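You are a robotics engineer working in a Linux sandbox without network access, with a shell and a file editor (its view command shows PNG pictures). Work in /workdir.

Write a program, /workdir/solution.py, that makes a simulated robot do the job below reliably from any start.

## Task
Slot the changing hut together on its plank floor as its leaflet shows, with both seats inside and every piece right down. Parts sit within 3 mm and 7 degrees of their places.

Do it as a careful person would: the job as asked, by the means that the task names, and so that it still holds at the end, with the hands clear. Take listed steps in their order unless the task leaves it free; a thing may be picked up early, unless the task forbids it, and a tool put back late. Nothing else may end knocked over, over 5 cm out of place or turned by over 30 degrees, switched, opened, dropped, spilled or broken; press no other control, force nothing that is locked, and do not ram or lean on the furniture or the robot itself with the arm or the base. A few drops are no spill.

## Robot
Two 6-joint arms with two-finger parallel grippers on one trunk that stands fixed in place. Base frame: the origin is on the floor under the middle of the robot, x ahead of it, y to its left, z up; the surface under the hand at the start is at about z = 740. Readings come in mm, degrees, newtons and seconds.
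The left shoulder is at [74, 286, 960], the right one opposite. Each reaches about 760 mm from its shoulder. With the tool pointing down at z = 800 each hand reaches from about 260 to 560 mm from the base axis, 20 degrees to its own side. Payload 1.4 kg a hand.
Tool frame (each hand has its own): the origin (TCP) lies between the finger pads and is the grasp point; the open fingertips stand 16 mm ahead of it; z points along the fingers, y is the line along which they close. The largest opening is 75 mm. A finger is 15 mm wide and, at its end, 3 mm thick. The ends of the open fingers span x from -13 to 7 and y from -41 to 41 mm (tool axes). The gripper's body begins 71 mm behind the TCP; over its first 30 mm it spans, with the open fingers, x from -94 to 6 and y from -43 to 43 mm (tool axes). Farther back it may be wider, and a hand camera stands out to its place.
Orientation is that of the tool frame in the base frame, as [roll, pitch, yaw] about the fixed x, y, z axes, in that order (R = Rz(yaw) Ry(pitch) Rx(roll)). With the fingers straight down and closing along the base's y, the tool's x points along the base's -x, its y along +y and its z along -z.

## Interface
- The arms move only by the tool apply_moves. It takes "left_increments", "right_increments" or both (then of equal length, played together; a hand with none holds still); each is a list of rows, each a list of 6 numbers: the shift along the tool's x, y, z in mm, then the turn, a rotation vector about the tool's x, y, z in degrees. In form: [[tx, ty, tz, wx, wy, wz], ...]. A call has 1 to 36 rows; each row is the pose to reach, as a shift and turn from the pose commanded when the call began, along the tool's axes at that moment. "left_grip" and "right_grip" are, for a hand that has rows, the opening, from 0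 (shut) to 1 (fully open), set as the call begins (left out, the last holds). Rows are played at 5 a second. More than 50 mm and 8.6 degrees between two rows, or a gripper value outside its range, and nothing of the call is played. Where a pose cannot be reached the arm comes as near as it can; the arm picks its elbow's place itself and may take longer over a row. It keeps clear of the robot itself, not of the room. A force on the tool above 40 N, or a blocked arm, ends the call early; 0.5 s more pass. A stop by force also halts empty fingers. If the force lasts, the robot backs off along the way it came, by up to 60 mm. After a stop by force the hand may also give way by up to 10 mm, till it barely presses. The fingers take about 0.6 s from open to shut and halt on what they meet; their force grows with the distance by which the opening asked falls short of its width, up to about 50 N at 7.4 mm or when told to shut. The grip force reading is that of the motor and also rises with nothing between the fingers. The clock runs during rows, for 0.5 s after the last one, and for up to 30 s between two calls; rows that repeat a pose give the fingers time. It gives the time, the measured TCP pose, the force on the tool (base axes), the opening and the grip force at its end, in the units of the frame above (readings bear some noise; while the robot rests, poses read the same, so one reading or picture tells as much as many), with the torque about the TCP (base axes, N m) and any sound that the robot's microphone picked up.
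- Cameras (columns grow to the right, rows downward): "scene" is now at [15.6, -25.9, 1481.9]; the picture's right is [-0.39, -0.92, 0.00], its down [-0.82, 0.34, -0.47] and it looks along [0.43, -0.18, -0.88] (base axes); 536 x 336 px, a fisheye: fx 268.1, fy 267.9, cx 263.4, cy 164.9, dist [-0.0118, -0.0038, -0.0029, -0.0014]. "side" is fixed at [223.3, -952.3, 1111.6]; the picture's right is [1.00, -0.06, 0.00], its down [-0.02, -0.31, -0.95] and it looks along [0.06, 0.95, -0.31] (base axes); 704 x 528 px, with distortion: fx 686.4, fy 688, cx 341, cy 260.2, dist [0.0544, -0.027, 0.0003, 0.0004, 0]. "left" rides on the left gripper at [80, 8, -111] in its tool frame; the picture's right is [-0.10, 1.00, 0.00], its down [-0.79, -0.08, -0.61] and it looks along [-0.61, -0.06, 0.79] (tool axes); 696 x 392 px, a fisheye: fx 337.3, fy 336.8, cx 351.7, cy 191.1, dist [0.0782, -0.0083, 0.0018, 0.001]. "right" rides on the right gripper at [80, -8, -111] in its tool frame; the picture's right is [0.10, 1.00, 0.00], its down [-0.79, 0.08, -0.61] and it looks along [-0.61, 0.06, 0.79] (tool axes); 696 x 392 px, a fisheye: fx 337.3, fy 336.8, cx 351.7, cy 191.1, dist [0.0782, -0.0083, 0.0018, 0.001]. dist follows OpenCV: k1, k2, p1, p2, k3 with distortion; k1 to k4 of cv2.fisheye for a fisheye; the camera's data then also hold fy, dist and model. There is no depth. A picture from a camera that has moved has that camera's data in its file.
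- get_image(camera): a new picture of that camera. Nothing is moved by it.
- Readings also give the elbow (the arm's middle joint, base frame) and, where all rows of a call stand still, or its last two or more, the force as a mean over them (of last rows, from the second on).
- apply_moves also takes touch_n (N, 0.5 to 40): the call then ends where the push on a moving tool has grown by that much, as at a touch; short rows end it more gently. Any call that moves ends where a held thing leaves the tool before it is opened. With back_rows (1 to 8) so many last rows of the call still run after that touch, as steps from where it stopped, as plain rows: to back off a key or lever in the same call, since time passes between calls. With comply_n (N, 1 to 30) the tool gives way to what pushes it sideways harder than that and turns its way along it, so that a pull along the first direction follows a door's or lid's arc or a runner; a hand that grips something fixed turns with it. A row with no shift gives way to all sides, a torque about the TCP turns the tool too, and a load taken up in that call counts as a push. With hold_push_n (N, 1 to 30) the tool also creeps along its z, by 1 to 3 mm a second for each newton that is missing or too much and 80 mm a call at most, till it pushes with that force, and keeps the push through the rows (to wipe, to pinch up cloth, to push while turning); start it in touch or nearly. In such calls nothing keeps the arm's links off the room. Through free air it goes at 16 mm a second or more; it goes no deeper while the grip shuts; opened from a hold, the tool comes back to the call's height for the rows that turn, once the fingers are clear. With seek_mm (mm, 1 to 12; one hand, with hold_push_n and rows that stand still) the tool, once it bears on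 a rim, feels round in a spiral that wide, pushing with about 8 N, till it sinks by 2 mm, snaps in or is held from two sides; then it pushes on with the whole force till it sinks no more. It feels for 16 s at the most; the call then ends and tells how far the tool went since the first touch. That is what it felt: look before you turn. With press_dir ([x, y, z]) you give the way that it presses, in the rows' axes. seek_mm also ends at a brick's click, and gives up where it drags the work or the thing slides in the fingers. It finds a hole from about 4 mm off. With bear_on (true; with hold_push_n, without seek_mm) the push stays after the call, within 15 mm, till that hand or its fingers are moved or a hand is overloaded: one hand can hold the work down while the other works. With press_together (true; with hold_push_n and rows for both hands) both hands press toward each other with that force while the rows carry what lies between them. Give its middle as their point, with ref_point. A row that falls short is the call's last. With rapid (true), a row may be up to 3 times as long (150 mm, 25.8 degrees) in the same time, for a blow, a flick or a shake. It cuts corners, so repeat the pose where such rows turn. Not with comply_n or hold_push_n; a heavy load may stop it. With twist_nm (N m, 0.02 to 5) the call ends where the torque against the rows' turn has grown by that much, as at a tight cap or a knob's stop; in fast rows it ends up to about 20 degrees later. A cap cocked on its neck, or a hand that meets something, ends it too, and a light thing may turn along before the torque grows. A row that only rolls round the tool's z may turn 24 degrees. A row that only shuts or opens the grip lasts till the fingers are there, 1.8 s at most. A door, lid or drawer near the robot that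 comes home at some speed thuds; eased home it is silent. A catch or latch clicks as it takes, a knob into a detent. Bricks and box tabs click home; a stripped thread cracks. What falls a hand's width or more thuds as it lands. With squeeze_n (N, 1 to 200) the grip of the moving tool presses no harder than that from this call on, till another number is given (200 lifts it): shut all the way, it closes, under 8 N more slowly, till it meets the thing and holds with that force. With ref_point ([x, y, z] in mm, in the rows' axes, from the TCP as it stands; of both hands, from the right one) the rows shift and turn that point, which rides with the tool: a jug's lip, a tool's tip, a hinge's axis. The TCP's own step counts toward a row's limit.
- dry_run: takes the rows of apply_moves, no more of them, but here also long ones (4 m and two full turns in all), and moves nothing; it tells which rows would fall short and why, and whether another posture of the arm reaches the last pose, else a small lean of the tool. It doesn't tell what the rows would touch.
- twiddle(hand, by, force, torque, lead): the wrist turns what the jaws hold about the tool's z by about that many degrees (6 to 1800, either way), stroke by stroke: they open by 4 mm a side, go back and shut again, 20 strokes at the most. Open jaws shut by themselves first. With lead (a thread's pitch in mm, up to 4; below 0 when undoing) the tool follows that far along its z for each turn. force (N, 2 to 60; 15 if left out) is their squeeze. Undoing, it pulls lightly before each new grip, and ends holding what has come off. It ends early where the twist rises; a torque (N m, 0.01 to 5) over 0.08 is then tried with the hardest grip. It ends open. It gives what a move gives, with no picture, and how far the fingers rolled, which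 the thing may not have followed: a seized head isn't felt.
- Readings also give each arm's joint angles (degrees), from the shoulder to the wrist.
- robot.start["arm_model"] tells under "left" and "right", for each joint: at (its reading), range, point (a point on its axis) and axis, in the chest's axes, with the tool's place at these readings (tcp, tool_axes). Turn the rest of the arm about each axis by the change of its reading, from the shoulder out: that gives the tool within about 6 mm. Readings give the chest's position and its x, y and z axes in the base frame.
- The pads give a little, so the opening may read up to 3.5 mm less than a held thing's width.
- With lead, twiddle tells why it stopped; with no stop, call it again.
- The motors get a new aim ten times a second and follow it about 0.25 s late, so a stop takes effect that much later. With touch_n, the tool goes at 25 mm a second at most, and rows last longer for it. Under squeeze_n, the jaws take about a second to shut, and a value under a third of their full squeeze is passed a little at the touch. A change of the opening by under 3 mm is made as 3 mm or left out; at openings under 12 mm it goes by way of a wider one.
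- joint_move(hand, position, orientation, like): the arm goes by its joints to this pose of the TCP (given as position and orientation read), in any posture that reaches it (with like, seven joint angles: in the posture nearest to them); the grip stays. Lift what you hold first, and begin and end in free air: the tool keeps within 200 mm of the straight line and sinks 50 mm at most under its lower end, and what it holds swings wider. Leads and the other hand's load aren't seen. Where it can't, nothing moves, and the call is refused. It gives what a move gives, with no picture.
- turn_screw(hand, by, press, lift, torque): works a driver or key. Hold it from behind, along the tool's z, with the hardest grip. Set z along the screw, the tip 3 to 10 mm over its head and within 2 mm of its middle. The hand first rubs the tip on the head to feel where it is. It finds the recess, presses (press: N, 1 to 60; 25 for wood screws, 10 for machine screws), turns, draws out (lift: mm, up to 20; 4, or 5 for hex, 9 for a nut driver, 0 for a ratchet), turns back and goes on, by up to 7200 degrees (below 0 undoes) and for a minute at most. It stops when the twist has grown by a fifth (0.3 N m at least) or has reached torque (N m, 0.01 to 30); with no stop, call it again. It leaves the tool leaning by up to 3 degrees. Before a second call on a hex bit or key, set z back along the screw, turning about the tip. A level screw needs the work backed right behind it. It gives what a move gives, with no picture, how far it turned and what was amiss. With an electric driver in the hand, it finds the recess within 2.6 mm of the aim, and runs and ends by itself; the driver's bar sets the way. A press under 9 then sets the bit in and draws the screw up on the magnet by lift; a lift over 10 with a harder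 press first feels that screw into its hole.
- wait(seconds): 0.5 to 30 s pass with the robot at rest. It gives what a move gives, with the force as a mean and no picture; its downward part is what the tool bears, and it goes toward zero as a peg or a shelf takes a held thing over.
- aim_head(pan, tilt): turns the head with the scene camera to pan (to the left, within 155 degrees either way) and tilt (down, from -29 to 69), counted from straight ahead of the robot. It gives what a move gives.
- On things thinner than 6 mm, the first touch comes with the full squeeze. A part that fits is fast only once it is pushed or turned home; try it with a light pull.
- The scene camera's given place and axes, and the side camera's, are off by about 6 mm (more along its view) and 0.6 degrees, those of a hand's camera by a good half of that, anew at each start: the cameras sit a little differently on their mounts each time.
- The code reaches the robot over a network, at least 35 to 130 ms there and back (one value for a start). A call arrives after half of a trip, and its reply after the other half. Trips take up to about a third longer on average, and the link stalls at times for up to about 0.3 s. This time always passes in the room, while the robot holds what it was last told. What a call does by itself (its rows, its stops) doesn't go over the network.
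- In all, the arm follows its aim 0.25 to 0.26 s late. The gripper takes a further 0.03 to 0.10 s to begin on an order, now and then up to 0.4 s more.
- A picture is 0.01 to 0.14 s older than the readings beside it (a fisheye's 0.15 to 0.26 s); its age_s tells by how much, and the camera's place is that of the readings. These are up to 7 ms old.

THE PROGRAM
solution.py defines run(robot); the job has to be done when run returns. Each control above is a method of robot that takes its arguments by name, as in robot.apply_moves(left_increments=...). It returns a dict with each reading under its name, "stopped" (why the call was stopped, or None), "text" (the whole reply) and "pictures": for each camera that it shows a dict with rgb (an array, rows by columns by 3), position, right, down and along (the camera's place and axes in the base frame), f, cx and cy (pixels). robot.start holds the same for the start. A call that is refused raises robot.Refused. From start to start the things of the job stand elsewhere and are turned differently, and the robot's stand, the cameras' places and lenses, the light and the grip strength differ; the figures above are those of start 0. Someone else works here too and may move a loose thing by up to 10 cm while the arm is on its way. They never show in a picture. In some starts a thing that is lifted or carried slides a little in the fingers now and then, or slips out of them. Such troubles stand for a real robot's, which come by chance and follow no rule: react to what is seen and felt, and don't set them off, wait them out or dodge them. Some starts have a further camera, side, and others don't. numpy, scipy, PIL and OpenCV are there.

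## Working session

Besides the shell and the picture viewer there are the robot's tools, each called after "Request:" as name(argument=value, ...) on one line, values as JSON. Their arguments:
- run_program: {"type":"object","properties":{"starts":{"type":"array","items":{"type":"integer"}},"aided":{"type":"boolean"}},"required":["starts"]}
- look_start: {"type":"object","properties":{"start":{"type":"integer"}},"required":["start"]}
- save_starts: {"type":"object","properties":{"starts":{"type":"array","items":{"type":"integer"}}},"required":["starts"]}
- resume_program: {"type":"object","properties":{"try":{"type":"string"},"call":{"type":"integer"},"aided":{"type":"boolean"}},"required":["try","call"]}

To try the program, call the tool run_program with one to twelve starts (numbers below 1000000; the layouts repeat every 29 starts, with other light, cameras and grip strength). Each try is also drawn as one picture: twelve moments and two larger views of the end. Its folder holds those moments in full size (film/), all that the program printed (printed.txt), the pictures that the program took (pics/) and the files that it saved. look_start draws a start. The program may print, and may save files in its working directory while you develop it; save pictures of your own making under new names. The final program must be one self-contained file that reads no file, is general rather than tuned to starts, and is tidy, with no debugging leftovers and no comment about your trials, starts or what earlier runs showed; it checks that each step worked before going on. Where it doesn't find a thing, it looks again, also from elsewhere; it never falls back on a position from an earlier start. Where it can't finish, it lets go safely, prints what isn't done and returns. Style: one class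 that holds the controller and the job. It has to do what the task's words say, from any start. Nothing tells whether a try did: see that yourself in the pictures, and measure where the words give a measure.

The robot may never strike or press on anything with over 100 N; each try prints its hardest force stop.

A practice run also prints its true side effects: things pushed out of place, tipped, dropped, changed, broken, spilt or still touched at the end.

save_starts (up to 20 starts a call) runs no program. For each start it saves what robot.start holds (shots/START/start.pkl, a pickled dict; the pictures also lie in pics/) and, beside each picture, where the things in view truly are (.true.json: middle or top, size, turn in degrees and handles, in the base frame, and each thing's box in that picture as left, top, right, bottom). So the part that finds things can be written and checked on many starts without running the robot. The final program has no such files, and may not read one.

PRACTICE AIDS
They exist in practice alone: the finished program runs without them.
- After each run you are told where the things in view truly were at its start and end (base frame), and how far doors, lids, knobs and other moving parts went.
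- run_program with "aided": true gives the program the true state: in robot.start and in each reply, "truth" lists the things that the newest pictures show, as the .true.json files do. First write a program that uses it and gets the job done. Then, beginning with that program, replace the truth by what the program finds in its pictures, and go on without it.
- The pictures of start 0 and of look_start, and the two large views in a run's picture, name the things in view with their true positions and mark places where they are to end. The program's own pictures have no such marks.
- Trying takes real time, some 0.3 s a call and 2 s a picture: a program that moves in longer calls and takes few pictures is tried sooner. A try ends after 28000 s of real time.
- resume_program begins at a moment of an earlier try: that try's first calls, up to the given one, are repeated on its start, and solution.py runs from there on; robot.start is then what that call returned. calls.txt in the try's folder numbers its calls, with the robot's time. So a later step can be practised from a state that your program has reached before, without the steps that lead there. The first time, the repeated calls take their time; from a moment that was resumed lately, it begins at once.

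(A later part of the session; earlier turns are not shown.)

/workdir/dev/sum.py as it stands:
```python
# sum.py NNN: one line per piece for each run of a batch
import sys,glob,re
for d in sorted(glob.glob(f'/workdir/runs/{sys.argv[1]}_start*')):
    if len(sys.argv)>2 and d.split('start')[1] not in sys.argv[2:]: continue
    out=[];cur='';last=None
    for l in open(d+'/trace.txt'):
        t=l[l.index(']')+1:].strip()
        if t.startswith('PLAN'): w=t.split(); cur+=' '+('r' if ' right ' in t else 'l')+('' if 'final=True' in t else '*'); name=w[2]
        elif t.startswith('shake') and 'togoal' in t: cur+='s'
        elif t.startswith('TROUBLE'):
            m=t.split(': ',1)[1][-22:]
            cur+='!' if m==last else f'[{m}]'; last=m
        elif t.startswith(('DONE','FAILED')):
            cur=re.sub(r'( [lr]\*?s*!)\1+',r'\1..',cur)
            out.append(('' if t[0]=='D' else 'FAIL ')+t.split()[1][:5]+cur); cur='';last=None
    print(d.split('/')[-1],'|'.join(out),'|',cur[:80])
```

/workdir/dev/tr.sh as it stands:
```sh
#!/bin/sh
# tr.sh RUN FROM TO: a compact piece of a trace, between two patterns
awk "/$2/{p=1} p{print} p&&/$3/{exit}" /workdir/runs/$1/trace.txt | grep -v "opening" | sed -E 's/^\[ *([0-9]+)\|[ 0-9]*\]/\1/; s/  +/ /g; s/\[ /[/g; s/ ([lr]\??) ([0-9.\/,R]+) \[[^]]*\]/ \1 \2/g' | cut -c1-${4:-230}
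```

```bash
cd /workdir; python3 dev/sum.py 018 | cut -c1-420; dev/tr.sh 018_start42 "PLAN.*flag" "FIND" 250 | sed -E 's/ F \[[^]]*\]//'
```

```text
018_start34 seat rssss|seat rsss|gable rs|gable rs|gable ls|plain rsss|doorw rsss|purpl l[ short (out of reach).] lsssssssssss[it does not slip in.]sssssssssss lsssssssssss!sssssssssss!ss rs|pink lssssssss|fence rs|fence lsssssss|roof rs[it does not sit right.] rss|FAIL flag rssssssssss[it does not sit right.] rsssssss! rsssss! rsssssssssss[it does not slip in.]sss rsssssssssss!sssssssssss!ss[lag is not to be seen.]!
018_start35 seat lsssss|seat r[ger where it was seen.] r! rs|gable ls|gable ls|gable ls|plain rsssss|doorw rsss|purpl ls|pink ls|fence ls|fence lss|roof rs|flag lssss[it does not sit right.] rsss|roof ls|flag rs[it does not sit right.] lsssss! rsss | 
018_start42 seat rss|seat rss|gable ls|gable ls|gable ls|plain rsssss|doorw rsss|purpl ls|pink ls|fence rs|fence ls|roof rssss|FAIL flag lssssss[it does not sit right.][lag is not to be seen.]!!! | 
018_start43 seat ls|seat lsssss[it does not sit right.] l[plank floor has moved.] l! l*! l*s[now the measured one).]sssssssssss[it does not slip in.]s l*s lsssssssssss!sssssssssss!sss r*s lss|gable ls|gable ls|gable ls|plain rssssssssssssss[it does not slip in.]sssssssssssssssssss|FAIL doorw rssssssss[it does not sit right.] lssss!..|purpl ls|pink lsssssss[it does not sit right.] ls|fence l[plank floor has moved.] l!
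018_start47 seat rs|seat rsssss|gable ls|gable ls|gable ls|plain rsssss|doorw rsss|purpl ls|pink ls|fence rs|fence ls|roof rsss|flag lss|roof rss | 
018_start52 seat lssss|seat lss|gable ls|gable ls|gable ls|plain rsss|doorw rsss|FAIL purpl r[ short (out of reach).] r[s in the fingers' way.] rssssssssssssss[it does not slip in.]sssssssssss! r[s in the fingers' way.][oor is not to be seen.]!!!|FAIL pink[oor is not to be seen.]!!!|FAIL fence[oor is not to be seen.]!!!|FAIL fence[oor is not to be seen.]!!!|FAIL roof[oor is not to be seen.]!!!|FAIL flag[oor is not to
018_start55 seat rs|seat r*s rss|gable ls|gable ls|gable ls|plain rsssssss|doorw rsss|purpl ls|pink ls|fence ls|fence ls|roof rss|flag lsssss[it does not sit right.] rs|roof rs | 
018_start59 seat rs|seat rss|gable rs|gable ls|gable ls|plain rssssss|doorw rsss|purpl ls|pink ls|fence rs|fence ls|roof rs|flag lss|roof rs|flag rsssss | 
018_start67 seat rs|seat r*s r*s rs|gable rs|gable ls|gable ls|plain rsss|doorw rsssssss|purpl rs|pink ls|fence rs|fence ls|roof r[ short (out of reach).]ss|FAIL flag lssssssss[it does not sit right.][lag is not to be seen.]!!!|FAIL roof[lag is not to be seen.]!!! | 
018_start69 seat ls|FAIL seat r*[the fingers missed it.][ take it to its place.]!!!|gable ls|gable ls|gable ls|plain rsssss|doorw rsssss|purpl l*s ls|pink ls|fence ls|fence ls|roof rsss|FAIL flag lss[it does not sit right.] ls! lsss! rs!|roof lss | 
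1023 PLAN c387 flag left final=True cost 3.3 w6 from [-55.0 292.9 33.4] y90 p52 r0 to [30.1 0.1 160.3] y-90 p51 r-0 (1.2s)
1026 route right -> [-189.3 -434.3 280.3] y-26 p26 r-2 top 280 (0.1s)
1032 route left -> [-55.0 246.0 70.8] y85 p49 r1 top 283 (0.1s)
1036 look#339 c391 l 0.82/289,0.00/0,R0.00/0 | 0.96/47 moved [0.0 -0.2 0.1 0.0 0.5 0.2] togoal [-278.6 -85.1 -144.1 11.8 -0.1 -179.4]
1040 glide c392 e85 off [-1.8 -1.8 -2.5]
1044 shake c393 e85 off [-1.4 -0.6 -3.0]
1048 shake c394 e85 off [-1.2 -0.8 -2.7]
1052 shut c395 gap 5.2
1053 shut c396 gap 4.7
1056 glide c398 e83 off [0.3 -0.1 -2.0] togoal [-280.2 -85.5 -118.1 11.5 -0.7 -179.5]
1056 route left -> [30.1 1.1 188.6] y-90 p51 r0 top 200 (0.4s)
1066 vantage [-160.2 -16.2 249.8] y55 p40 r0 (3.0s)
1075 look#351 c404 r 0.71/273,0.95/19,R0.78/204 l 0.82/97,0.00/0,R0.85/130 | 0.95/77 inhand [-1.5 -0.1 -0.5 2.4 2.6 1.4] togoal [-11.7 -6.2 21.8 -0.3 2.6 -2.1]
1078 glide c405 e41 off [-4.4 4.1 -3.8] togoal [-5.7 -5.1 14.0 -0.9 1.0 0.2]
1084 shake c406 e47 off [2.3 0.6 -2.3] togoal [-0.3 2.5 -6.3 0.3 0.1 0.0]
1084 look#354 c408 r 0.69/267,0.95/21,R0.61/195 l? 0.81/69,0.00/0,R0.37/196 | 0.76/38 inhand [-3.8 0.4 -1.9 0.1 0.1 -1.3] togoal [2.3 2.6 -2.9 -1.1 -0.1 0.9]
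1084 centre
1089 shake c409 e48 off [4.0 -0.8 -1.8] togoal [0.9 4.3 -1.3 0.5 -0.0 0.2]
1089 look#356 c411 r 0.67/268,0.89/19,R0.74/195 l 0.85/71,0.00/0,R0.49/189 | 0.73/51 inhand [2.8 0.0 2.4 -0.0 -1.8 -0.3] togoal [2.1 6.1 -4.2 0.3 -1.7 0.3]
1095 shake c412 e49 off [2.7 -0.7 -3.4] togoal [-0.4 -0.8 -2.9 0.2 -0.2 -0.2]
1095 look#358 c414 r 0.68/260,1.00/15,R0.66/196 l? 0.83/76,0.00/0,R0.29/196 | 0.67/46 inhand [-2.2 -0.3 -0.3 -0.3 -1.8 0.6] togoal [2.7 -0.7 -1.0 0.9 -2.0 -0.3]
1102 shake c415 e45 off [2.0 -0.6 0.1] togoal [-2.2 -1.2 0.4 0.1 -0.3 -0.0]
1102 look#360 c417 r 0.68/265,1.00/14,R0.63/202 l? 0.81/77,1.00/4,R0.30/188 | 0.78/51 inhand [-1.3 0.2 -3.3 -0.5 3.3 -0.8] togoal [-6.3 -1.8 2.5 -0.4 2.9 1.0]
1107 shake c418 e48 off [2.7 1.0 -0.3] togoal [-1.9 0.3 0.1 0.3 0.4 -0.2]
1107 look#362 c420 r 0.63/263,0.93/15,R0.61/203 l? 0.72/72,0.00/0,R0.19/194 | 0.70/46 inhand [-1.1 0.1 1.0 -0.1 -0.3 -0.4] togoal [0.8 -1.3 1.0 0.1 0.1 0.2]
1113 shake c421 e47 off [1.6 -1.6 -0.4] togoal [0.6 -0.2 0.1 0.3 -0.2 -0.4]
1113 look#364 c423 r 0.66/259,1.00/13,R0.65/198 l? 0.70/73,0.00/0,R0.23/202 | 0.66/44 inhand [-1.8 0.1 -2.9 -0.2 0.9 -0.2] togoal [-0.1 -2.1 1.1 0.1 0.7 -0.1]
1120 glide c426 e43 off [0.2 0.3 -4.5]
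1120 look#368 c428 r 0.68/257,0.75/12 l 0.73/67,1.00/1 | 0.51/362 moved [-0.1 0.2 0.2 -1.3 -0.3 0.6] togoal [2.9 1.2 -48.4 5.4 2.1 -179.1]
1120 look#369 c430 r 0.70/256,0.62/13,R0.67/195 l? 0.70/79,1.00/4,R0.36/146 | 0.07/95 moved [0.0 0.0 0.0 0.0 0.0 0.0] togoal [-0.1 -1.0 1.2 0.1 0.7 -0.2]
1128 TROUBLE The flag: it does not sit right.
1128 BEARINGS
1128 route left -> [-250.6 465.1 283.6] y37 p29 r1 top 287 (0.1s)
1135 floor [482.7 -27.6 758.4 0.1 0.2 -3.6]
1135 route left -> [-117.9 144.8 139.4] y-20 p10 r0 top 283 (0.1s)
1148 look#374 c436 l 0.91/499,0.95/436,R0.40/75
1148 route left -> [-251.2 465.3 282.3] y38 p29 r0 top 282 (0.1s)
1154 route right -> [-120.6 -136.9 141.9] y20 p10 r-0 top 281 (0.1s)
1158 look#377 c439 r 0.92/524,0.96/359,R0.19/73
1158 FIND flag
```

```bash
cd /workdir; dev/tr.sh 018_start42 "PLAN.*roof" "DONE" 250 | sed -E 's/ F \[[^]]*\]//' | tail -12; python3 dev/vis.py 018_start42 351r 351l 354r 354l 364r 364l
```

```text
985 glide c370 e64 off [-3.0 -0.3 -4.6] togoal [9.1 1.2 15.0 0.2 -2.4 1.0]
987 glide c371 e62 off [-1.6 -0.8 -4.2] togoal [-1.1 2.2 19.8 0.6 0.3 -0.0]
987 look#324 c373 l 0.99/168,0.81/118 r 0.93/124,0.00/0 | 0.77/546 inhand [-0.1 0.1 -0.0 0.0 0.2 -0.2] togoal [-2.7 1.7 19.1 0.3 0.4 -0.1]
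1001 shake c375 e64 off [-1.5 -1.0 -7.1] togoal [-1.8 2.1 2.9 0.6 0.7 -0.2]
1005 shake c376 e66 off [-2.0 -1.0 -2.3] togoal [-1.4 2.2 -1.3 0.2 0.4 0.2]
1005 look#328 c378 l 0.99/151,0.83/98 r 0.97/140,0.00/0 | 0.69/601 inhand [-0.3 0.1 0.1 0.1 -0.0 -0.1] togoal [-1.2 2.6 -1.2 -0.1 0.4 0.0]
1005 centre
1010 shake c379 e65 off [-0.5 -0.7 -1.7] togoal [-1.1 0.7 -1.2 0.2 0.4 -0.1]
1010 look#330 c381 l 0.99/148,0.86/100 r 0.97/140,0.00/0 | 0.70/581 inhand [-0.1 -0.0 0.0 0.0 -0.0 0.0] togoal [-0.3 1.1 -1.5 0.3 0.3 -0.1]
1017 glide c384 e63 off [-0.7 -1.1 -3.9]
1017 look#334 c386 l 0.99/149,0.79/101 r 0.93/169,1.00/15 | 0.84/495 moved [0.6 0.1 0.6 -0.3 -0.0 0.3] togoal [-0.1 0.7 -1.6 -0.0 0.3 0.1]
1023 DONE roof 96 floor [0.8 2.2 0.0 0.0 0.0 -0.0]
```

View /tmp/v.png

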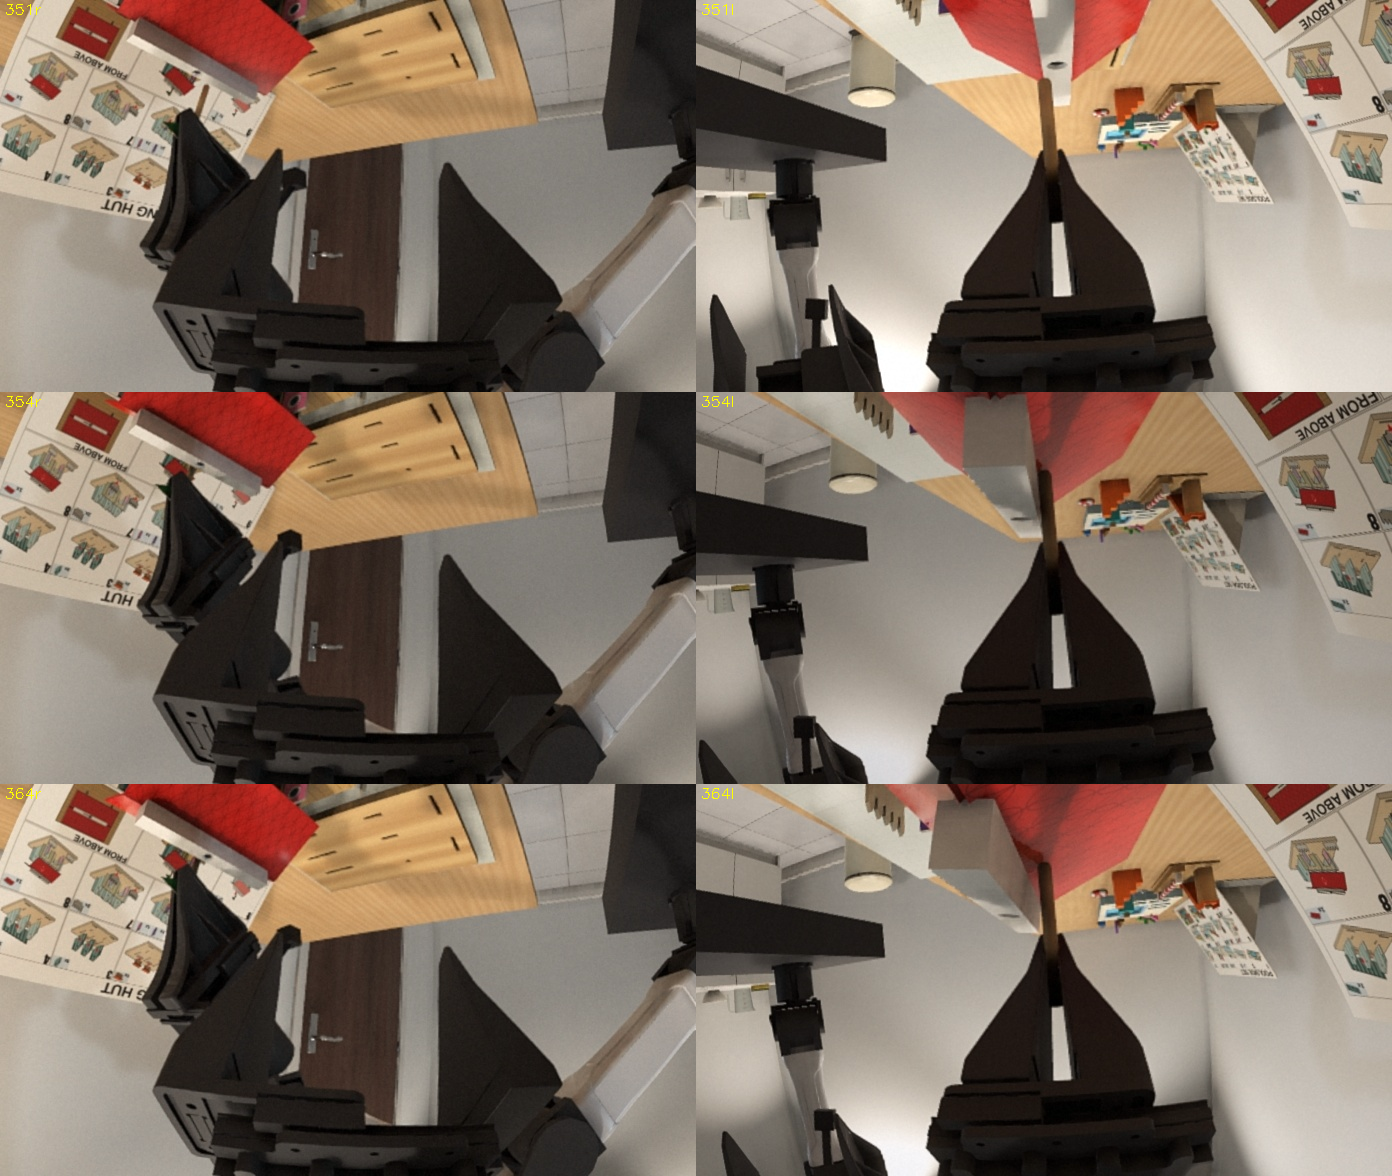

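```bash
cd /workdir; f(){ dev/tr.sh $1 "PLAN.*flag" "$2" 250 | sed -E 's/ F \[[^]]*\]//; s/ [0-9.]+\/[0-9]+,[0-9.]+\/[0-9]+,R/ R/g' | grep -v -E "route|shut|vantage" | head -$3; }; f 018_start67 TROUBLE 22 | tail -n +5; echo; f 018_start34 TROUBLE 40 | tail -n +4
```

```text
1113 glide c422 e116 off [-0.9 0.8 -2.2] togoal [-283.2 -86.8 -119.4 -12.0 0.8 178.9]
1133 look#372 c428 r R0.70/225 l R0.97/192 | 0.83/66 inhand [-0.1 0.0 -2.3 0.8 -2.2 1.2] togoal [-3.3 0.2 26.7 -0.3 -1.9 -0.7]
1136 glide c429 e36 off [-0.4 -0.0 -3.0] togoal [-0.9 -0.4 15.0 -0.1 0.0 -0.2]
1141 shake c430 e43 off [2.1 -4.8 16.1] togoal [5.4 3.0 12.4 1.4 -2.1 0.0]
1141 look#375 c432 r R0.70/212 l R0.99/213 | 0.74/69 inhand [1.3 0.2 -1.4 0.8 -1.6 0.5] togoal [4.3 1.8 13.5 1.0 -3.9 -0.9]
1145 glide c434 e42 off [-0.4 0.0 0.1] togoal [4.0 1.4 18.4 0.9 -4.0 -0.9]
1147 glide c435 e29 off [-0.7 -0.9 0.4] togoal [-0.1 -0.7 18.5 0.0 -0.2 -0.0]
1147 look#379 c437 r R0.72/210 l R0.99/204 | 0.74/66 inhand [-0.2 0.1 0.0 0.7 -0.8 0.3] togoal [-0.9 0.5 17.8 -0.4 -1.0 -0.5]
1161 shake c439 e36 off [-1.0 0.5 -4.1] togoal [-0.7 -1.2 -0.1 -0.3 0.4 0.1]
1165 shake c440 e39 off [4.0 -1.8 -0.5] togoal [2.2 4.6 -4.3 1.1 -0.2 0.2]
1165 look#383 c442 r R0.68/187 l R0.53/229 | 0.46/41 inhand [0.0 0.0 -0.0 0.0 0.0 0.0] togoal [2.4 4.8 -6.9 0.7 -0.3 0.5]
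1165 look#384 c444 r R0.70/182 l R0.52/229 | 0.53/45 inhand [2.6 0.1 -2.6 -0.4 1.4 0.4] togoal [-2.1 4.9 -5.8 1.1 1.2 0.4]
1165 centre
1173 shake c445 e40 off [0.9 1.5 -2.4] togoal [-1.5 1.1 -2.0 0.3 0.3 0.1]
1173 look#386 c447 r R0.65/172 l R0.48/208 | 0.38/63 inhand [0.0 -0.0 0.0 0.0 0.0 0.0] togoal [-0.3 0.3 -2.7 0.2 0.1 0.2]
1173 look#387 c449 r R0.68/171 l R0.49/212 | 0.47/64 inhand [0.0 -0.0 0.0 0.0 0.0 0.0] togoal [-1.1 -0.6 -1.9 0.1 0.2 0.2]
1181 shake c450 e36 off [1.7 -1.8 -0.4] togoal [2.4 2.2 0.2 0.1 -0.3 -0.1]
1181 look#389 c452 r R0.69/172 l R0.46/219 | 0.38/66 inhand [0.0 -0.0 0.0 0.0 0.0 0.0] togoal [2.0 1.9 -0.1 0.4 -0.4 -0.2]

1953 shake c788 e56 off [-0.8 -0.6 -0.8]
1961 glide c792 e53 off [0.0 -0.8 -3.3] togoal [-285.0 -86.0 -120.9 -11.3 0.1 179.4]
1982 look#676 c798 l R0.88/156 r R0.98/199 | 0.52/52 inhand [-1.0 -0.4 -5.2 -0.5 -0.2 1.0] togoal [-1.3 -2.2 33.7 0.4 -0.2 -0.5]
1985 glide c799 e86 off [-0.7 -0.2 -1.7] togoal [-0.7 -0.8 16.3 -0.3 -0.2 -0.3]
1990 shake c800 e90 off [-0.3 0.2 4.0] togoal [-0.3 -0.2 0.0 0.3 0.1 0.2]
1990 look#679 c802 l R0.86/139 r R1.00/201 | 0.52/44 inhand [-0.4 0.2 -2.8 -1.7 1.2 0.6] togoal [-1.4 1.3 2.9 2.0 1.3 -0.0]
1998 shake c803 e88 off [1.6 1.0 8.8] togoal [-1.4 2.1 2.7 1.1 0.5 0.1]
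1998 look#681 c805 l R0.84/141 r R1.00/210 | 0.47/34 inhand [0.0 0.0 0.0 0.0 0.0 0.0] togoal [-2.2 1.5 2.8 1.2 0.4 0.3]
1998 look#682 c807 l R0.84/143 r R1.00/206 | 0.32/22 inhand [0.0 0.0 0.0 0.0 0.0 0.0] togoal [-2.2 1.4 2.8 1.2 0.4 0.3]
2006 shake c808 e88 off [1.0 0.7 8.9] togoal [-1.1 1.5 2.9 0.9 0.6 0.2]
2006 look#684 c810 l R0.85/139 r R1.00/208 | 0.50/32 inhand [0.0 0.0 0.0 0.0 0.0 0.0] togoal [-1.9 1.3 2.9 0.9 0.5 0.2]
2006 look#685 c812 l R0.84/141 r R1.00/209 | 0.38/21 inhand [0.0 0.0 0.0 0.0 0.0 0.0] togoal [-2.0 1.5 2.9 0.9 0.6 0.2]
2015 shake c813 e88 off [1.5 0.9 11.7] togoal [-1.4 2.0 2.6 1.0 0.7 0.3]
2015 look#687 c815 l R0.83/143 r R1.00/211 | 0.47/34 inhand [0.0 0.0 0.0 0.0 0.0 0.0] togoal [-2.1 1.3 2.7 0.9 0.5 0.3]
2015 look#688 c817 l R0.86/140 r R1.00/210 | 0.52/31 inhand [-1.2 0.1 1.7 -0.1 2.1 -0.0] togoal [-1.4 1.5 1.5 1.0 2.6 0.2]
2023 shake c818 e87 off [0.8 1.1 13.4] togoal [-1.5 1.4 1.3 1.2 0.7 0.4]
2023 look#690 c820 l R0.86/142 r R1.00/212 | 0.45/31 inhand [0.0 0.0 -0.0 0.0 0.0 0.0] togoal [-1.5 1.5 1.4 1.2 0.6 0.3]
2023 look#691 c822 l R0.88/139 r R1.00/208 | 0.47/32 inhand [0.0 0.0 -0.0 0.0 0.0 0.0] togoal [-1.6 1.5 1.5 1.2 0.5 0.3]
2023 centre
2030 shake c823 e86 off [-0.2 0.3 1.7] togoal [-0.5 -0.0 2.2 0.3 0.2 -0.0]
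2030 look#693 c825 l R0.83/140 r R1.00/209 | 0.53/34 inhand [0.2 -0.3 -0.4 0.5 1.3 -0.6] togoal [-2.3 0.9 2.0 -0.3 1.7 0.2]
2035 shake c826 e86 off [1.1 2.0 1.7] togoal [-1.0 0.5 2.2 0.1 0.9 0.4]
2035 look#695 c828 l R0.84/139 r R1.00/213 | 0.47/30 inhand [0.0 -0.0 0.0 0.0 0.0 0.0] togoal [-1.8 0.5 1.8 -0.1 0.9 0.5]
2035 look#696 c830 l R0.84/140 r R1.00/212 | 0.43/30 inhand [0.0 -0.0 0.0 0.0 0.0 0.0] togoal [-1.7 0.5 1.7 -0.1 0.9 0.5]
2042 shake c831 e87 off [1.5 3.0 1.2] togoal [-0.9 0.6 1.7 0.5 1.2 0.3]
2042 look#698 c833 l R0.85/141 r R1.00/206 | 0.39/31 inhand [0.0 -0.0 0.0 0.0 0.0 0.0] togoal [-1.1 0.6 1.6 0.5 1.2 0.4]
2042 look#699 c835 l R0.86/141 r R1.00/209 | 0.44/27 inhand [0.0 -0.0 0.0 0.0 0.0 0.0] togoal [-1.2 0.6 1.5 0.5 1.2 0.3]
2049 shake c836 e87 off [1.9 3.2 1.2] togoal [-0.2 0.5 1.7 0.3 1.3 -0.0]
2049 look#701 c838 l R0.86/140 r R1.00/211 | 0.59/39 inhand [0.6 -0.1 -1.9 -0.1 1.6 -0.1] togoal [-2.9 0.6 3.1 0.4 3.0 0.1]
2054 shake c839 e87 off [2.0 5.8 2.6] togoal [-1.8 0.5 3.0 0.6 2.1 0.6]
2054 look#703 c841 l R0.84/141 r R1.00/205 | 0.58/33 inhand [-0.5 0.2 -0.4 -0.6 1.4 0.2] togoal [-2.6 1.1 3.6 1.2 3.5 0.7]
2061 glide c844 e75 off [1.7 0.5 -2.8]
2061 look#707 c846 l 1.00/79,0.96/24 r 1.00/193,0.98/90 | 0.95/350 moved [-1.8 0.3 -0.5 0.3 -0.3 0.4] togoal [2.4 -0.2 -48.4 4.4 -0.3 -179.6]
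2061 look#708 c848 l R0.96/143 r R0.98/180 | 0.90/71 moved [1.3 -0.8 1.1 -5.2 -1.1 -3.9] togoal [-4.2 -0.4 5.7 -4.2 2.6 -3.0]
2069 TROUBLE The flag: it does not sit right.
```

```bash
cd /workdir; cat > dev/t.sh <<'E'
#!/bin/sh
# t.sh RUN FROM TO [DROP]: a compact trace without forces and scores
/workdir/dev/tr.sh "$1" "$2" "$3" 300 | sed -E 's/ F \[[^]]*\]//; s/ \([0-9.]+s\)//' | grep -v -E "${4:-vantage|route}" | cut -c1-210
E
chmod +x dev/t.sh; dev/t.sh 018_start43 "DONE seat" "DONE" | head -3;  awk '/DONE seat/{n++} n==1' runs/018_start43/trace.txt | grep -v -E "opening|vantage|route" | sed -E 's/^\[ *([0-9]+)\|[ 0-9]*\]/\1/; s/  +/ /g; s/\[ /[/g; s/ ([lr]\??) ([0-9.\/,R]+) \[[^]]*\]/ \1 \2/g; s/ F \[[^]]*\]//' | cut -c1-200 | head -48
```

```text
122 DONE seat 90 floor [-0.9 0.5 0.0 0.0 0.0 -0.2]
122 DONE seat 90 floor [-0.9 0.5 0.0 0.0 0.0 -0.2]
122 PLAN c41 seat left final=True cost 4.2 w46 from [-158.7 -352.2 18.6] y-127 p30 r-0 to [43.5 -34.7 24.5] y-0 p30 r-0 (2.3s)
137 look#38 c45 l 1.00/79,0.00/0 | 0.99/95 moved [0.5 1.6 0.9 -0.5 -0.1 0.1] togoal [323.5 -211.4 -5.0 -0.4 0.6 -126.7]
140 glide c46 e26 off [0.4 2.3 -7.2]
144 shake c47 e29 off [0.4 0.5 -0.3]
147 shut c48 gap 45.6
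149 shut c49 gap 44.2
152 glide c51 e41 off [-1.5 1.5 -6.3] togoal [308.9 -201.4 12.0 12.0 7.1 -120.9]
167 look#48 c56 r 0.96/208,0.97/471 l 1.00/377,0.96/1248 | 0.29/170 inhand [0.0 -0.0 0.0 0.0 0.0 0.0] togoal [-1.6 -3.9 25.9 -0.2 0.4 -0.5]
167 look#49 c58 r 0.96/208,0.97/465 l 1.00/381,0.95/1258 | 0.28/164 inhand [0.0 -0.0 0.0 0.0 0.0 0.0] togoal [-1.6 -3.9 25.9 -0.2 0.4 -0.5]
172 glide c59 e88 off [-0.8 0.1 0.4] togoal [-0.0 -0.8 16.4 -0.1 -0.2 -0.1]
178 shake c60 e88 off [2.1 0.3 7.5] togoal [-0.5 2.6 5.1 0.7 0.3 0.3]
178 look#52 c62 r 0.96/191,0.96/409 l 1.00/312,0.96/1492 | 0.19/119 inhand [0.0 -0.0 0.0 0.0 0.0 0.0] togoal [-1.3 3.4 5.7 0.8 0.3 0.4]
178 look#53 c64 r 0.96/184,0.96/450 l 1.00/311,0.96/1499 | 0.46/182 inhand [0.0 -0.0 0.0 0.0 0.0 0.0] togoal [-1.3 3.4 5.7 0.8 0.3 0.4]
187 shake c65 e89 off [2.8 1.2 11.2] togoal [-1.4 3.7 5.3 1.4 0.3 0.3]
187 look#55 c67 r 0.96/185,0.97/423 l 1.00/310,0.96/1522 | 0.26/133 inhand [0.0 -0.0 0.0 0.0 0.0 0.0] togoal [-1.3 3.5 5.7 1.5 0.4 0.3]
187 look#56 c69 r 0.97/185,0.96/420 l 0.99/313,0.96/1524 | 0.27/129 inhand [0.0 -0.0 0.0 0.0 0.0 0.0] togoal [-1.3 3.5 5.7 1.5 0.4 0.3]
196 shake c70 e89 off [3.0 0.9 11.8] togoal [-1.2 3.7 6.0 1.2 0.4 0.2]
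196 look#58 c72 r 0.96/187,0.96/430 l 0.99/308,0.96/1507 | 0.25/132 inhand [0.0 -0.0 0.0 0.0 0.0 0.0] togoal [-1.3 3.5 5.8 1.2 0.4 0.2]
196 look#59 c74 r 0.96/185,0.95/424 l 1.00/307,0.96/1503 | 0.46/181 inhand [0.0 -0.0 0.0 0.0 0.0 0.0] togoal [-1.4 3.5 5.8 1.2 0.4 0.2]
204 shake c75 e88 off [3.0 0.6 14.3] togoal [-0.9 3.8 5.4 1.2 0.5 0.4]
204 look#61 c77 r 0.97/180,0.97/422 l 1.00/312,0.96/1499 | 0.27/124 inhand [0.0 -0.0 0.0 0.0 0.0 0.0] togoal [-1.4 3.5 5.8 1.2 0.5 0.5]
204 look#62 c79 r 0.97/184,0.97/422 l 1.00/313,0.96/1508 | 0.32/124 inhand [0.0 -0.0 0.0 0.0 0.0 0.0] togoal [-1.4 3.5 5.8 1.2 0.5 0.5]
213 shake c80 e88 off [3.3 0.8 17.5] togoal [-1.3 4.0 5.6 1.2 0.7 0.3]
213 look#64 c82 r 0.96/184,0.97/433 l 1.00/314,0.96/1501 | 0.26/130 inhand [0.0 -0.0 0.0 0.0 0.0 0.0] togoal [-1.5 3.5 5.9 1.3 0.7 0.3]
213 look#65 c84 r 0.96/182,0.96/439 l 1.00/311,0.96/1510 | 0.26/150 inhand [0.0 -0.0 0.0 0.0 0.0 0.0] togoal [-1.5 3.5 5.8 1.3 0.7 0.3]
222 glide c87 e95 off [-0.7 0.9 -3.0]
222 look#69 c89 r 0.97/213,0.98/455 l 1.00/367,0.98/988 | 0.36/139 moved [0.0 -0.0 0.0 0.0 0.0 0.0] togoal [-1.5 3.8 6.9 1.4 0.8 0.4]
229 TROUBLE The seat: it does not sit right.
229 FIND seat
242 look#74 c94 r 0.94/400,0.98/1023 | 0.89/53 moved [2.8 -2.2 -2.8 -1.8 -8.2 14.9] togoal [1.3 1.5 4.0 -0.2 -7.6 15.2]
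242 spot roof [-42.7 -242.7 -10.4 1.1 -0.3 90.4]
242 PLAN c94 seat left final=True cost 1.3 w20 from [51.7 -32.3 26.7] y-74 p37 r-2 to [50.7 -35.5 23.0] y-90 p30 r0 (1.7s)
261 look#78 c98 l 0.96/237,0.96/931 | 0.17/64 moved [0.0 0.0 0.0 0.0 0.0 0.0] togoal [1.0 1.7 4.0 -0.2 -7.6 15.2]
264 glide c99 e78 off [0.0 0.5 -1.8]
268 shake c100 e78 off [-0.2 -0.1 -4.1]
272 shake c101 e78 off [-0.2 0.6 -3.1]
276 shut c102 gap 24.1
278 shut c103 gap 19.0
280 glide c105 e76 off [-0.1 0.7 -4.3] togoal [0.1 2.0 27.6 -0.3 -7.3 14.7]
291 look#89 c110 r? 0.80/224,0.29/443 l? 1.00/211,0.24/1394 | 0.86/111 inhand [-0.7 -0.2 -3.2 0.4 -13.2 -0.1] togoal [5.5 -3.9 28.5 -1.7 -13.2 0.7]
298 TROUBLE The seat: the work board or the plank floor has moved.
298 BEARINGS
306 floor [460.2 70.7 762.5 0.1 0.0 0.1]
318 look#94 c116 r? 0.92/438,0.34/599
322 look#96 c118 r? 0.74/395,0.23/307
327 look#98 c120 r 0.99/428,0.41/570
330 shut c121 gap 19.0
```

```bash
cd /workdir; python3 dev/vis.py 018_start43 38l 48r 48l 52r 69r 78l 89l 89r
```

```text
(no output)
```

View /tmp/v.png

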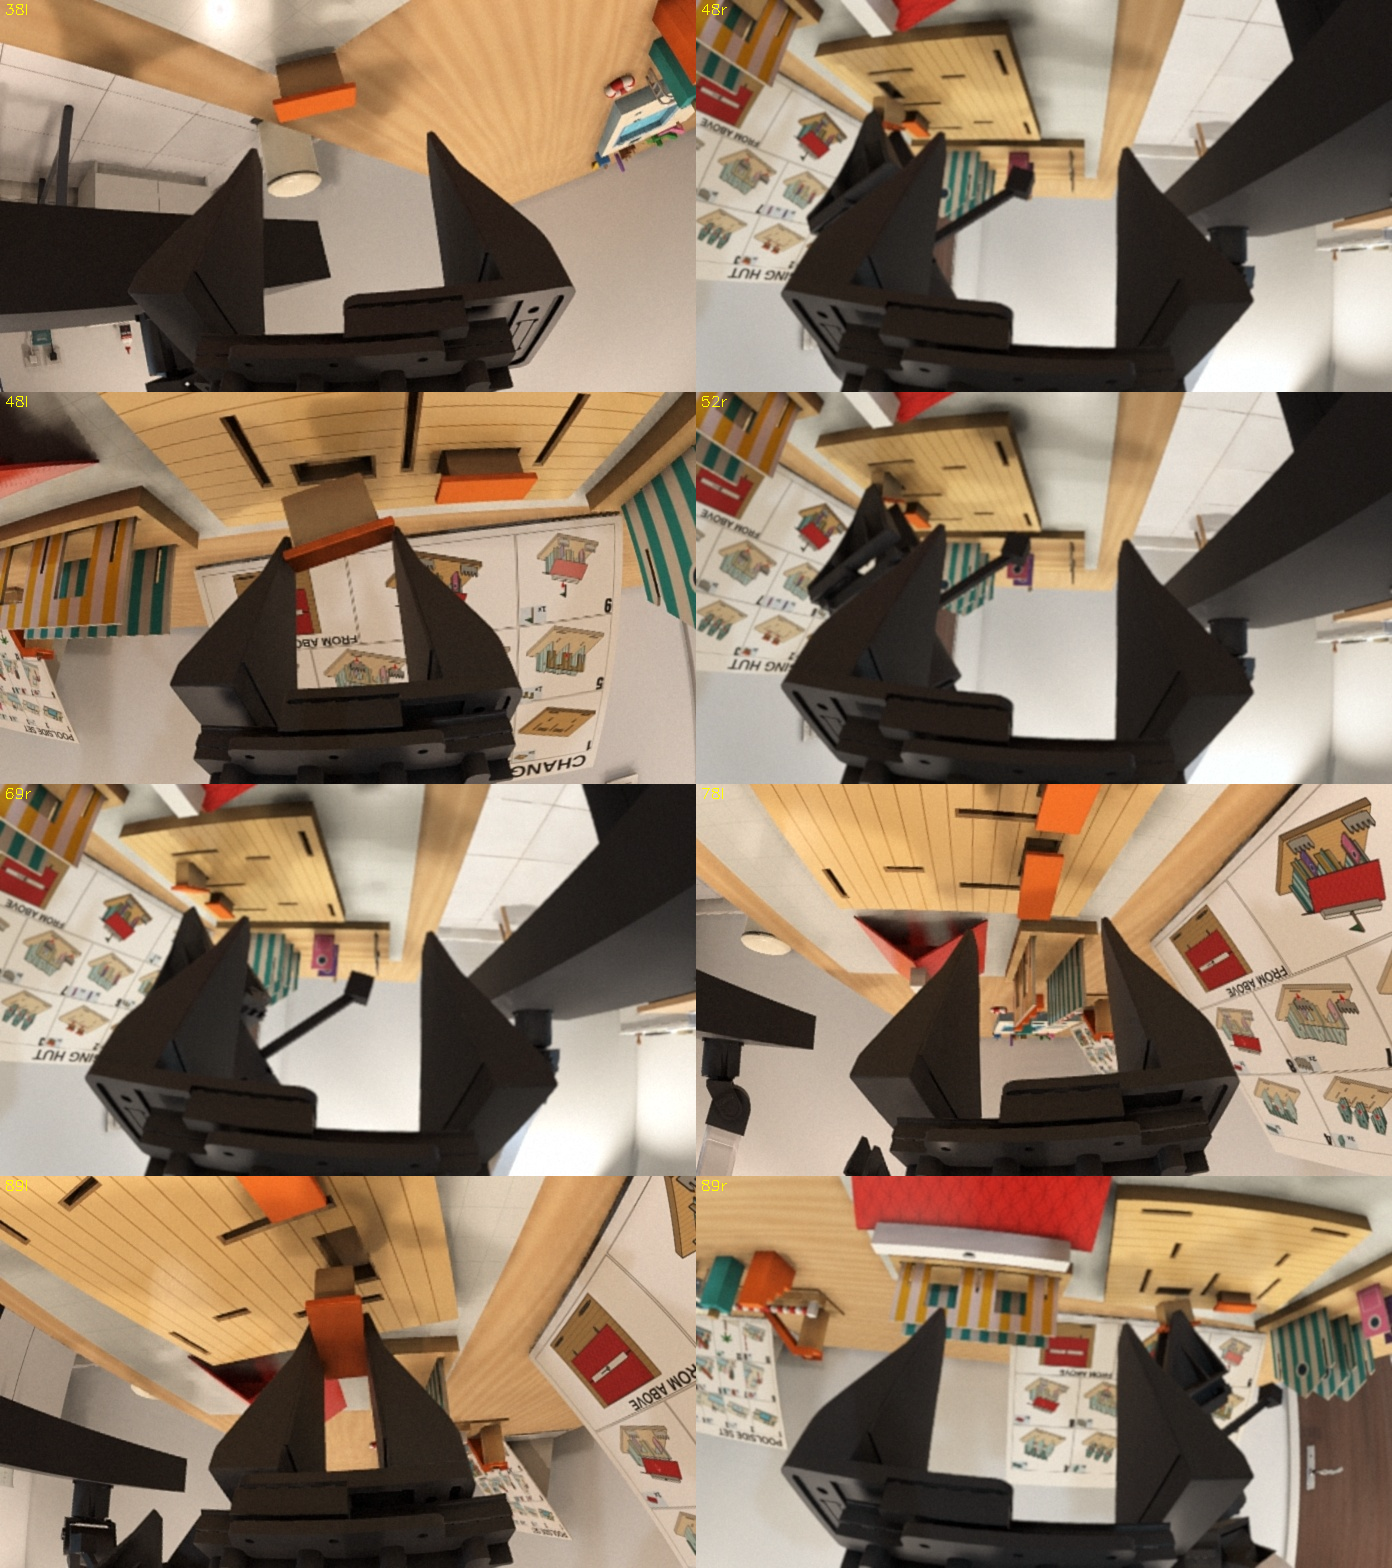

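```bash
cd /workdir; dev/t.sh 018_start52 "PLAN.*purple" "FAILED" "vantage" | grep -v -E "^[0-9]+ (shake|glide).*togoal" | cut -c1-190 | head -42; echo; grep '!!' runs/018_start{52,34,67}/trace.txt | cut -c1-260
```

```text
541 PLAN c214 purple door right final=True cost 3.0 w3 from [-62.0 220.0 46.0] y180 p-20 r0 to [-37.5 -50.3 48.0] y-180 p-20 r0
544 route right -> [-82.6 219.7 102.3] y-178 p-25 r-15 top 140
550 look#184 c217 r 0.91/291,0.82/724 | 1.00/66 moved [0.0 -0.1 -0.1 -0.9 0.0 0.1] togoal [-23.2 272.3 -2.1 -0.9 0.0 -0.3]
554 glide c218 e25 off [0.2 1.5 -1.2]
555 !! 219 None ["right hand out of reach, approached as far as the arm can: row 3 (row 3: the arm would meet the robot's body; short by 7.0 mm and 0.0 degrees)"]
556 shake c220 e27 off [0.0 0.0 0.0]
557 !! 221 None ["right hand out of reach, approached as far as the arm can: row 3 (row 3: the arm would meet the robot's body; short by 7.0 mm and 0.0 degrees)"]
558 shake c222 e27 off [0.0 0.0 0.0]
559 !! 223 None ["right hand out of reach, approached as far as the arm can: row 3 (row 3: the arm would meet the robot's body; short by 4.0 mm and 0.0 degrees)"]
560 shake c224 e24 off [0.0 0.0 0.0]
564 shake c225 e25 off [0.6 1.4 -3.8]
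568 shake c226 e28 off [-1.8 -5.4 -19.8]
571 shut c227 gap 6.7
572 shut c228 gap 5.0
576 !! 231 None ["right hand out of reach, approached as far as the arm can: row 6 (row 6: the arm would meet the robot's body; short by 3.0 mm and 1.0 degrees)"]
576 TROUBLE The purple door: the right arm stopped short (out of reach).
576 FIND purple door
577 route right -> [-94.9 -509.3 276.7] y-32 p22 r-3 top 279
588 route left -> [-65.0 209.7 182.6] y-0 p-10 r-0 top 286
591 look#203 c236 l 0.95/443,0.97/521 | 1.00/38 moved [-0.6 0.9 0.1 7.5 -0.3 -0.4] togoal [-24.0 273.3 -1.9 6.6 -0.4 -0.5]
591 PLAN c236 purple door right final=True cost 3.5 w3 from [-66.9 214.9 49.7] y177 p-20 r-7 to [-41.6 -52.5 52.0] y-180 p-20 r0
595 route left -> [-99.5 387.9 285.5] y30 p29 r3 top 286
599 route right -> [-87.8 208.3 105.5] y179 p-22 r-15 top 282
609 look#208 c241 r 0.91/285,0.75/674 | 1.00/43 moved [0.1 -0.5 0.0 -0.3 0.2 0.2] togoal [-23.5 273.1 -2.0 6.3 -0.2 -0.3]
613 glide c242 e29 off [-0.1 -1.9 18.9]
618 glide c245 e41 off [-2.1 -3.2 11.8]
618 TROUBLE The purple door: something is in the fingers' way.
618 FIND purple door
619 route right -> [-94.5 -509.6 276.5] y-32 p22 r-3 top 279
629 route left -> [-65.6 206.9 182.6] y0 p-10 r-0 top 286
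632 look#217 c250 l 0.95/444,0.97/534 | 0.88/40 moved [-2.1 1.4 -0.2 1.3 0.7 -0.4] togoal [-25.9 274.4 -2.0 7.6 0.6 -0.6]
632 PLAN c250 purple door right final=True cost 4.2 w3 from [-69.0 214.3 54.6] y177 p-19 r-8 to [-42.9 -52.7 57.0] y-180 p-20 r0
636 route left -> [-99.4 387.8 285.6] y30 p29 r3 top 286
639 route right -> [-89.0 206.8 110.7] y178 p-21 r-15 top 282
649 look#222 c255 r 0.90/276,0.83/709 | 0.87/39 moved [0.1 -0.2 0.0 -0.1 0.1 0.1] togoal [-25.6 274.4 -2.0 7.5 0.6 -0.5]
653 glide c256 e31 off [-1.4 -4.3 4.4]
657 shake c257 e29 off [-1.4 -2.2 9.6]
661 shake c258 e31 off [-0.6 -1.5 13.9]
665 shake c259 e28 off [-0.7 -1.4 15.1]
669 shake c260 e29 off [-0.9 0.8 17.3]
673 shake c261 e29 off [-0.7 -2.0 13.0]
677 shut c262 gap 5.0

runs/018_start52/trace.txt:[  555| 961]   !! 219 None ["right hand out of reach, approached as far as the arm can: row 3 (row 3: the arm would meet the robot's body; short by 7.0 mm and 0.0 degrees)"]
runs/018_start52/trace.txt:[  557| 962]   !! 221 None ["right hand out of reach, approached as far as the arm can: row 3 (row 3: the arm would meet the robot's body; short by 7.0 mm and 0.0 degrees)"]
runs/018_start52/trace.txt:[  559| 963]   !! 223 None ["right hand out of reach, approached as far as the arm can: row 3 (row 3: the arm would meet the robot's body; short by 4.0 mm and 0.0 degrees)"]
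runs/018_start52/trace.txt:[  576| 984]   !! 231 None ["right hand out of reach, approached as far as the arm can: row 6 (row 6: the arm would meet the robot's body; short by 3.0 mm and 1.0 degrees)"]
runs/018_start52/trace.txt:[ 1010|1637]   !! 398 None ['left hand out of reach, approached as far as the arm can: row 21 (row 21: the arm would meet the other arm; short by 11.0 mm and 5.0 degrees)']
runs/018_start34/trace.txt:[  596| 996]   !! 226 None ["left hand out of reach, approached as far as the arm can: row 4 (row 4: the arm would meet the robot's body; short by 7.0 mm and 1.0 degrees)"]
runs/018_start34/trace.txt:[  811|1571]   !! 310 None ["left hand out of reach, approached as far as the arm can: row 17 (row 17: the arm would meet the robot's body; short by 7.0 mm and 0.0 degrees)"]
runs/018_start34/trace.txt:[  829|1605]   !! 317 None ["left hand out of reach, approached as far as the arm can: row 17 (row 17: the arm would meet the robot's body; short by 4.0 mm and 1.0 degrees)"]
runs/018_start34/trace.txt:[  852|1672]   !! 328 None ["left hand out of reach, approached as far as the arm can: row 5 (row 5: the arm would meet the robot's body; short by 5.0 mm and 1.0 degrees)"]
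runs/018_start34/trace.txt:[  867|1715]   !! 337 None ["left hand out of reach, approached as far as the arm can: row 33 (row 33: the arm would meet the robot's body; short by 7.0 mm and 1.0 degrees)"]
runs/018_start34/trace.txt:[  869|1719]   !! 339 None ["left hand out of reach, approached as far as the arm can: row 1 (row 1: the arm would meet the robot's body; short by 4.0 mm and 1.0 degrees)"]
runs/018_start34/trace.txt:[  871|1727]   !! 341 None ["left hand out of reach, approached as far as the arm can: row 5 (row 5: the arm would meet the robot's body; short by 8.0 mm and 2.0 degrees)"]
runs/018_start34/trace.txt:[  883|1762]   !! 350 None ["left hand out of reach, approached as far as the arm can: row 17 (row 17: the arm would meet the robot's body; short by 5.0 mm and 1.0 degrees)"]
runs/018_start34/trace.txt:[  887|1773]   !! 352 None ["left hand out of reach, approached as far as the arm can: row 9 (row 9: the arm would meet the robot's body; short by 6.0 mm and 1.0 degrees)"]
runs/018_start34/trace.txt:[  888|1778]   !! 354 None ["left hand out of reach, approached as far as the arm can: row 1 (row 1: the arm would meet the robot's body; short by 4.0 mm and 1.0 degrees)"]
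runs/018_start34/trace.txt:[  903|1824]   !! 363 None ["left hand out of reach, approached as far as the arm can: row 29 (row 29: the arm would meet the robot's body; short by 6.0 mm and 1.0 degrees)"]
runs/018_start34/trace.txt:[  905|1829]   !! 365 None ["left hand out of reach, approached as far as the arm can: row 1 (row 1: the arm would meet the robot's body; short by 6.0 mm and 1.0 degrees)"]
runs/018_start34/trace.txt:[  907|1837]   !! 367 None ["left hand out of reach, approached as far as the arm can: row 5 (row 5: the arm would meet the robot's body; short by 9.0 mm and 2.0 degrees)"]
runs/018_start34/trace.txt:[  918|1871]   !! 376 None ["left hand out of reach, approached as far as the arm can: row 9 (row 9: the arm would meet the robot's body; short by 4.0 mm and 1.0 degrees)"]
runs/018_start34/trace.txt:[  919|1876]   !! 378 None ["left hand out of reach, approached as far as the arm can: row 2 (row 2: the arm would meet the robot's body; short by 4.0 mm and 0.0 degrees)"]
runs/018_start34/trace.txt:[  922|1885]   !! 380 None ["left hand out of reach, approached as far as the arm can: row 5 (row 5: the arm would meet the robot's body; short by 14.0 mm and 3.0 degrees)"]
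runs/018_start34/trace.txt:[  927|1904]   !! 385 None ["left hand out of reach, approached as far as the arm can: row 2 (row 2: the arm would meet the robot's body; short by 5.0 mm and 1.0 degrees)"]
runs/018_start34/trace.txt:[  938|1930]   !! 390 None ["left hand out of reach, approached as far as the arm can: row 5 (row 5: the arm would meet the robot's body; short by 5.0 mm and 0.0 degrees)"]
runs/018_start67/trace.txt:[ 1044|1608]   !! 392 None ['left hand out of reach, approached as far as the arm can: row 19 (row 19: the arm would meet the other arm; short by 22.0 mm and 2.0 degrees)']
```

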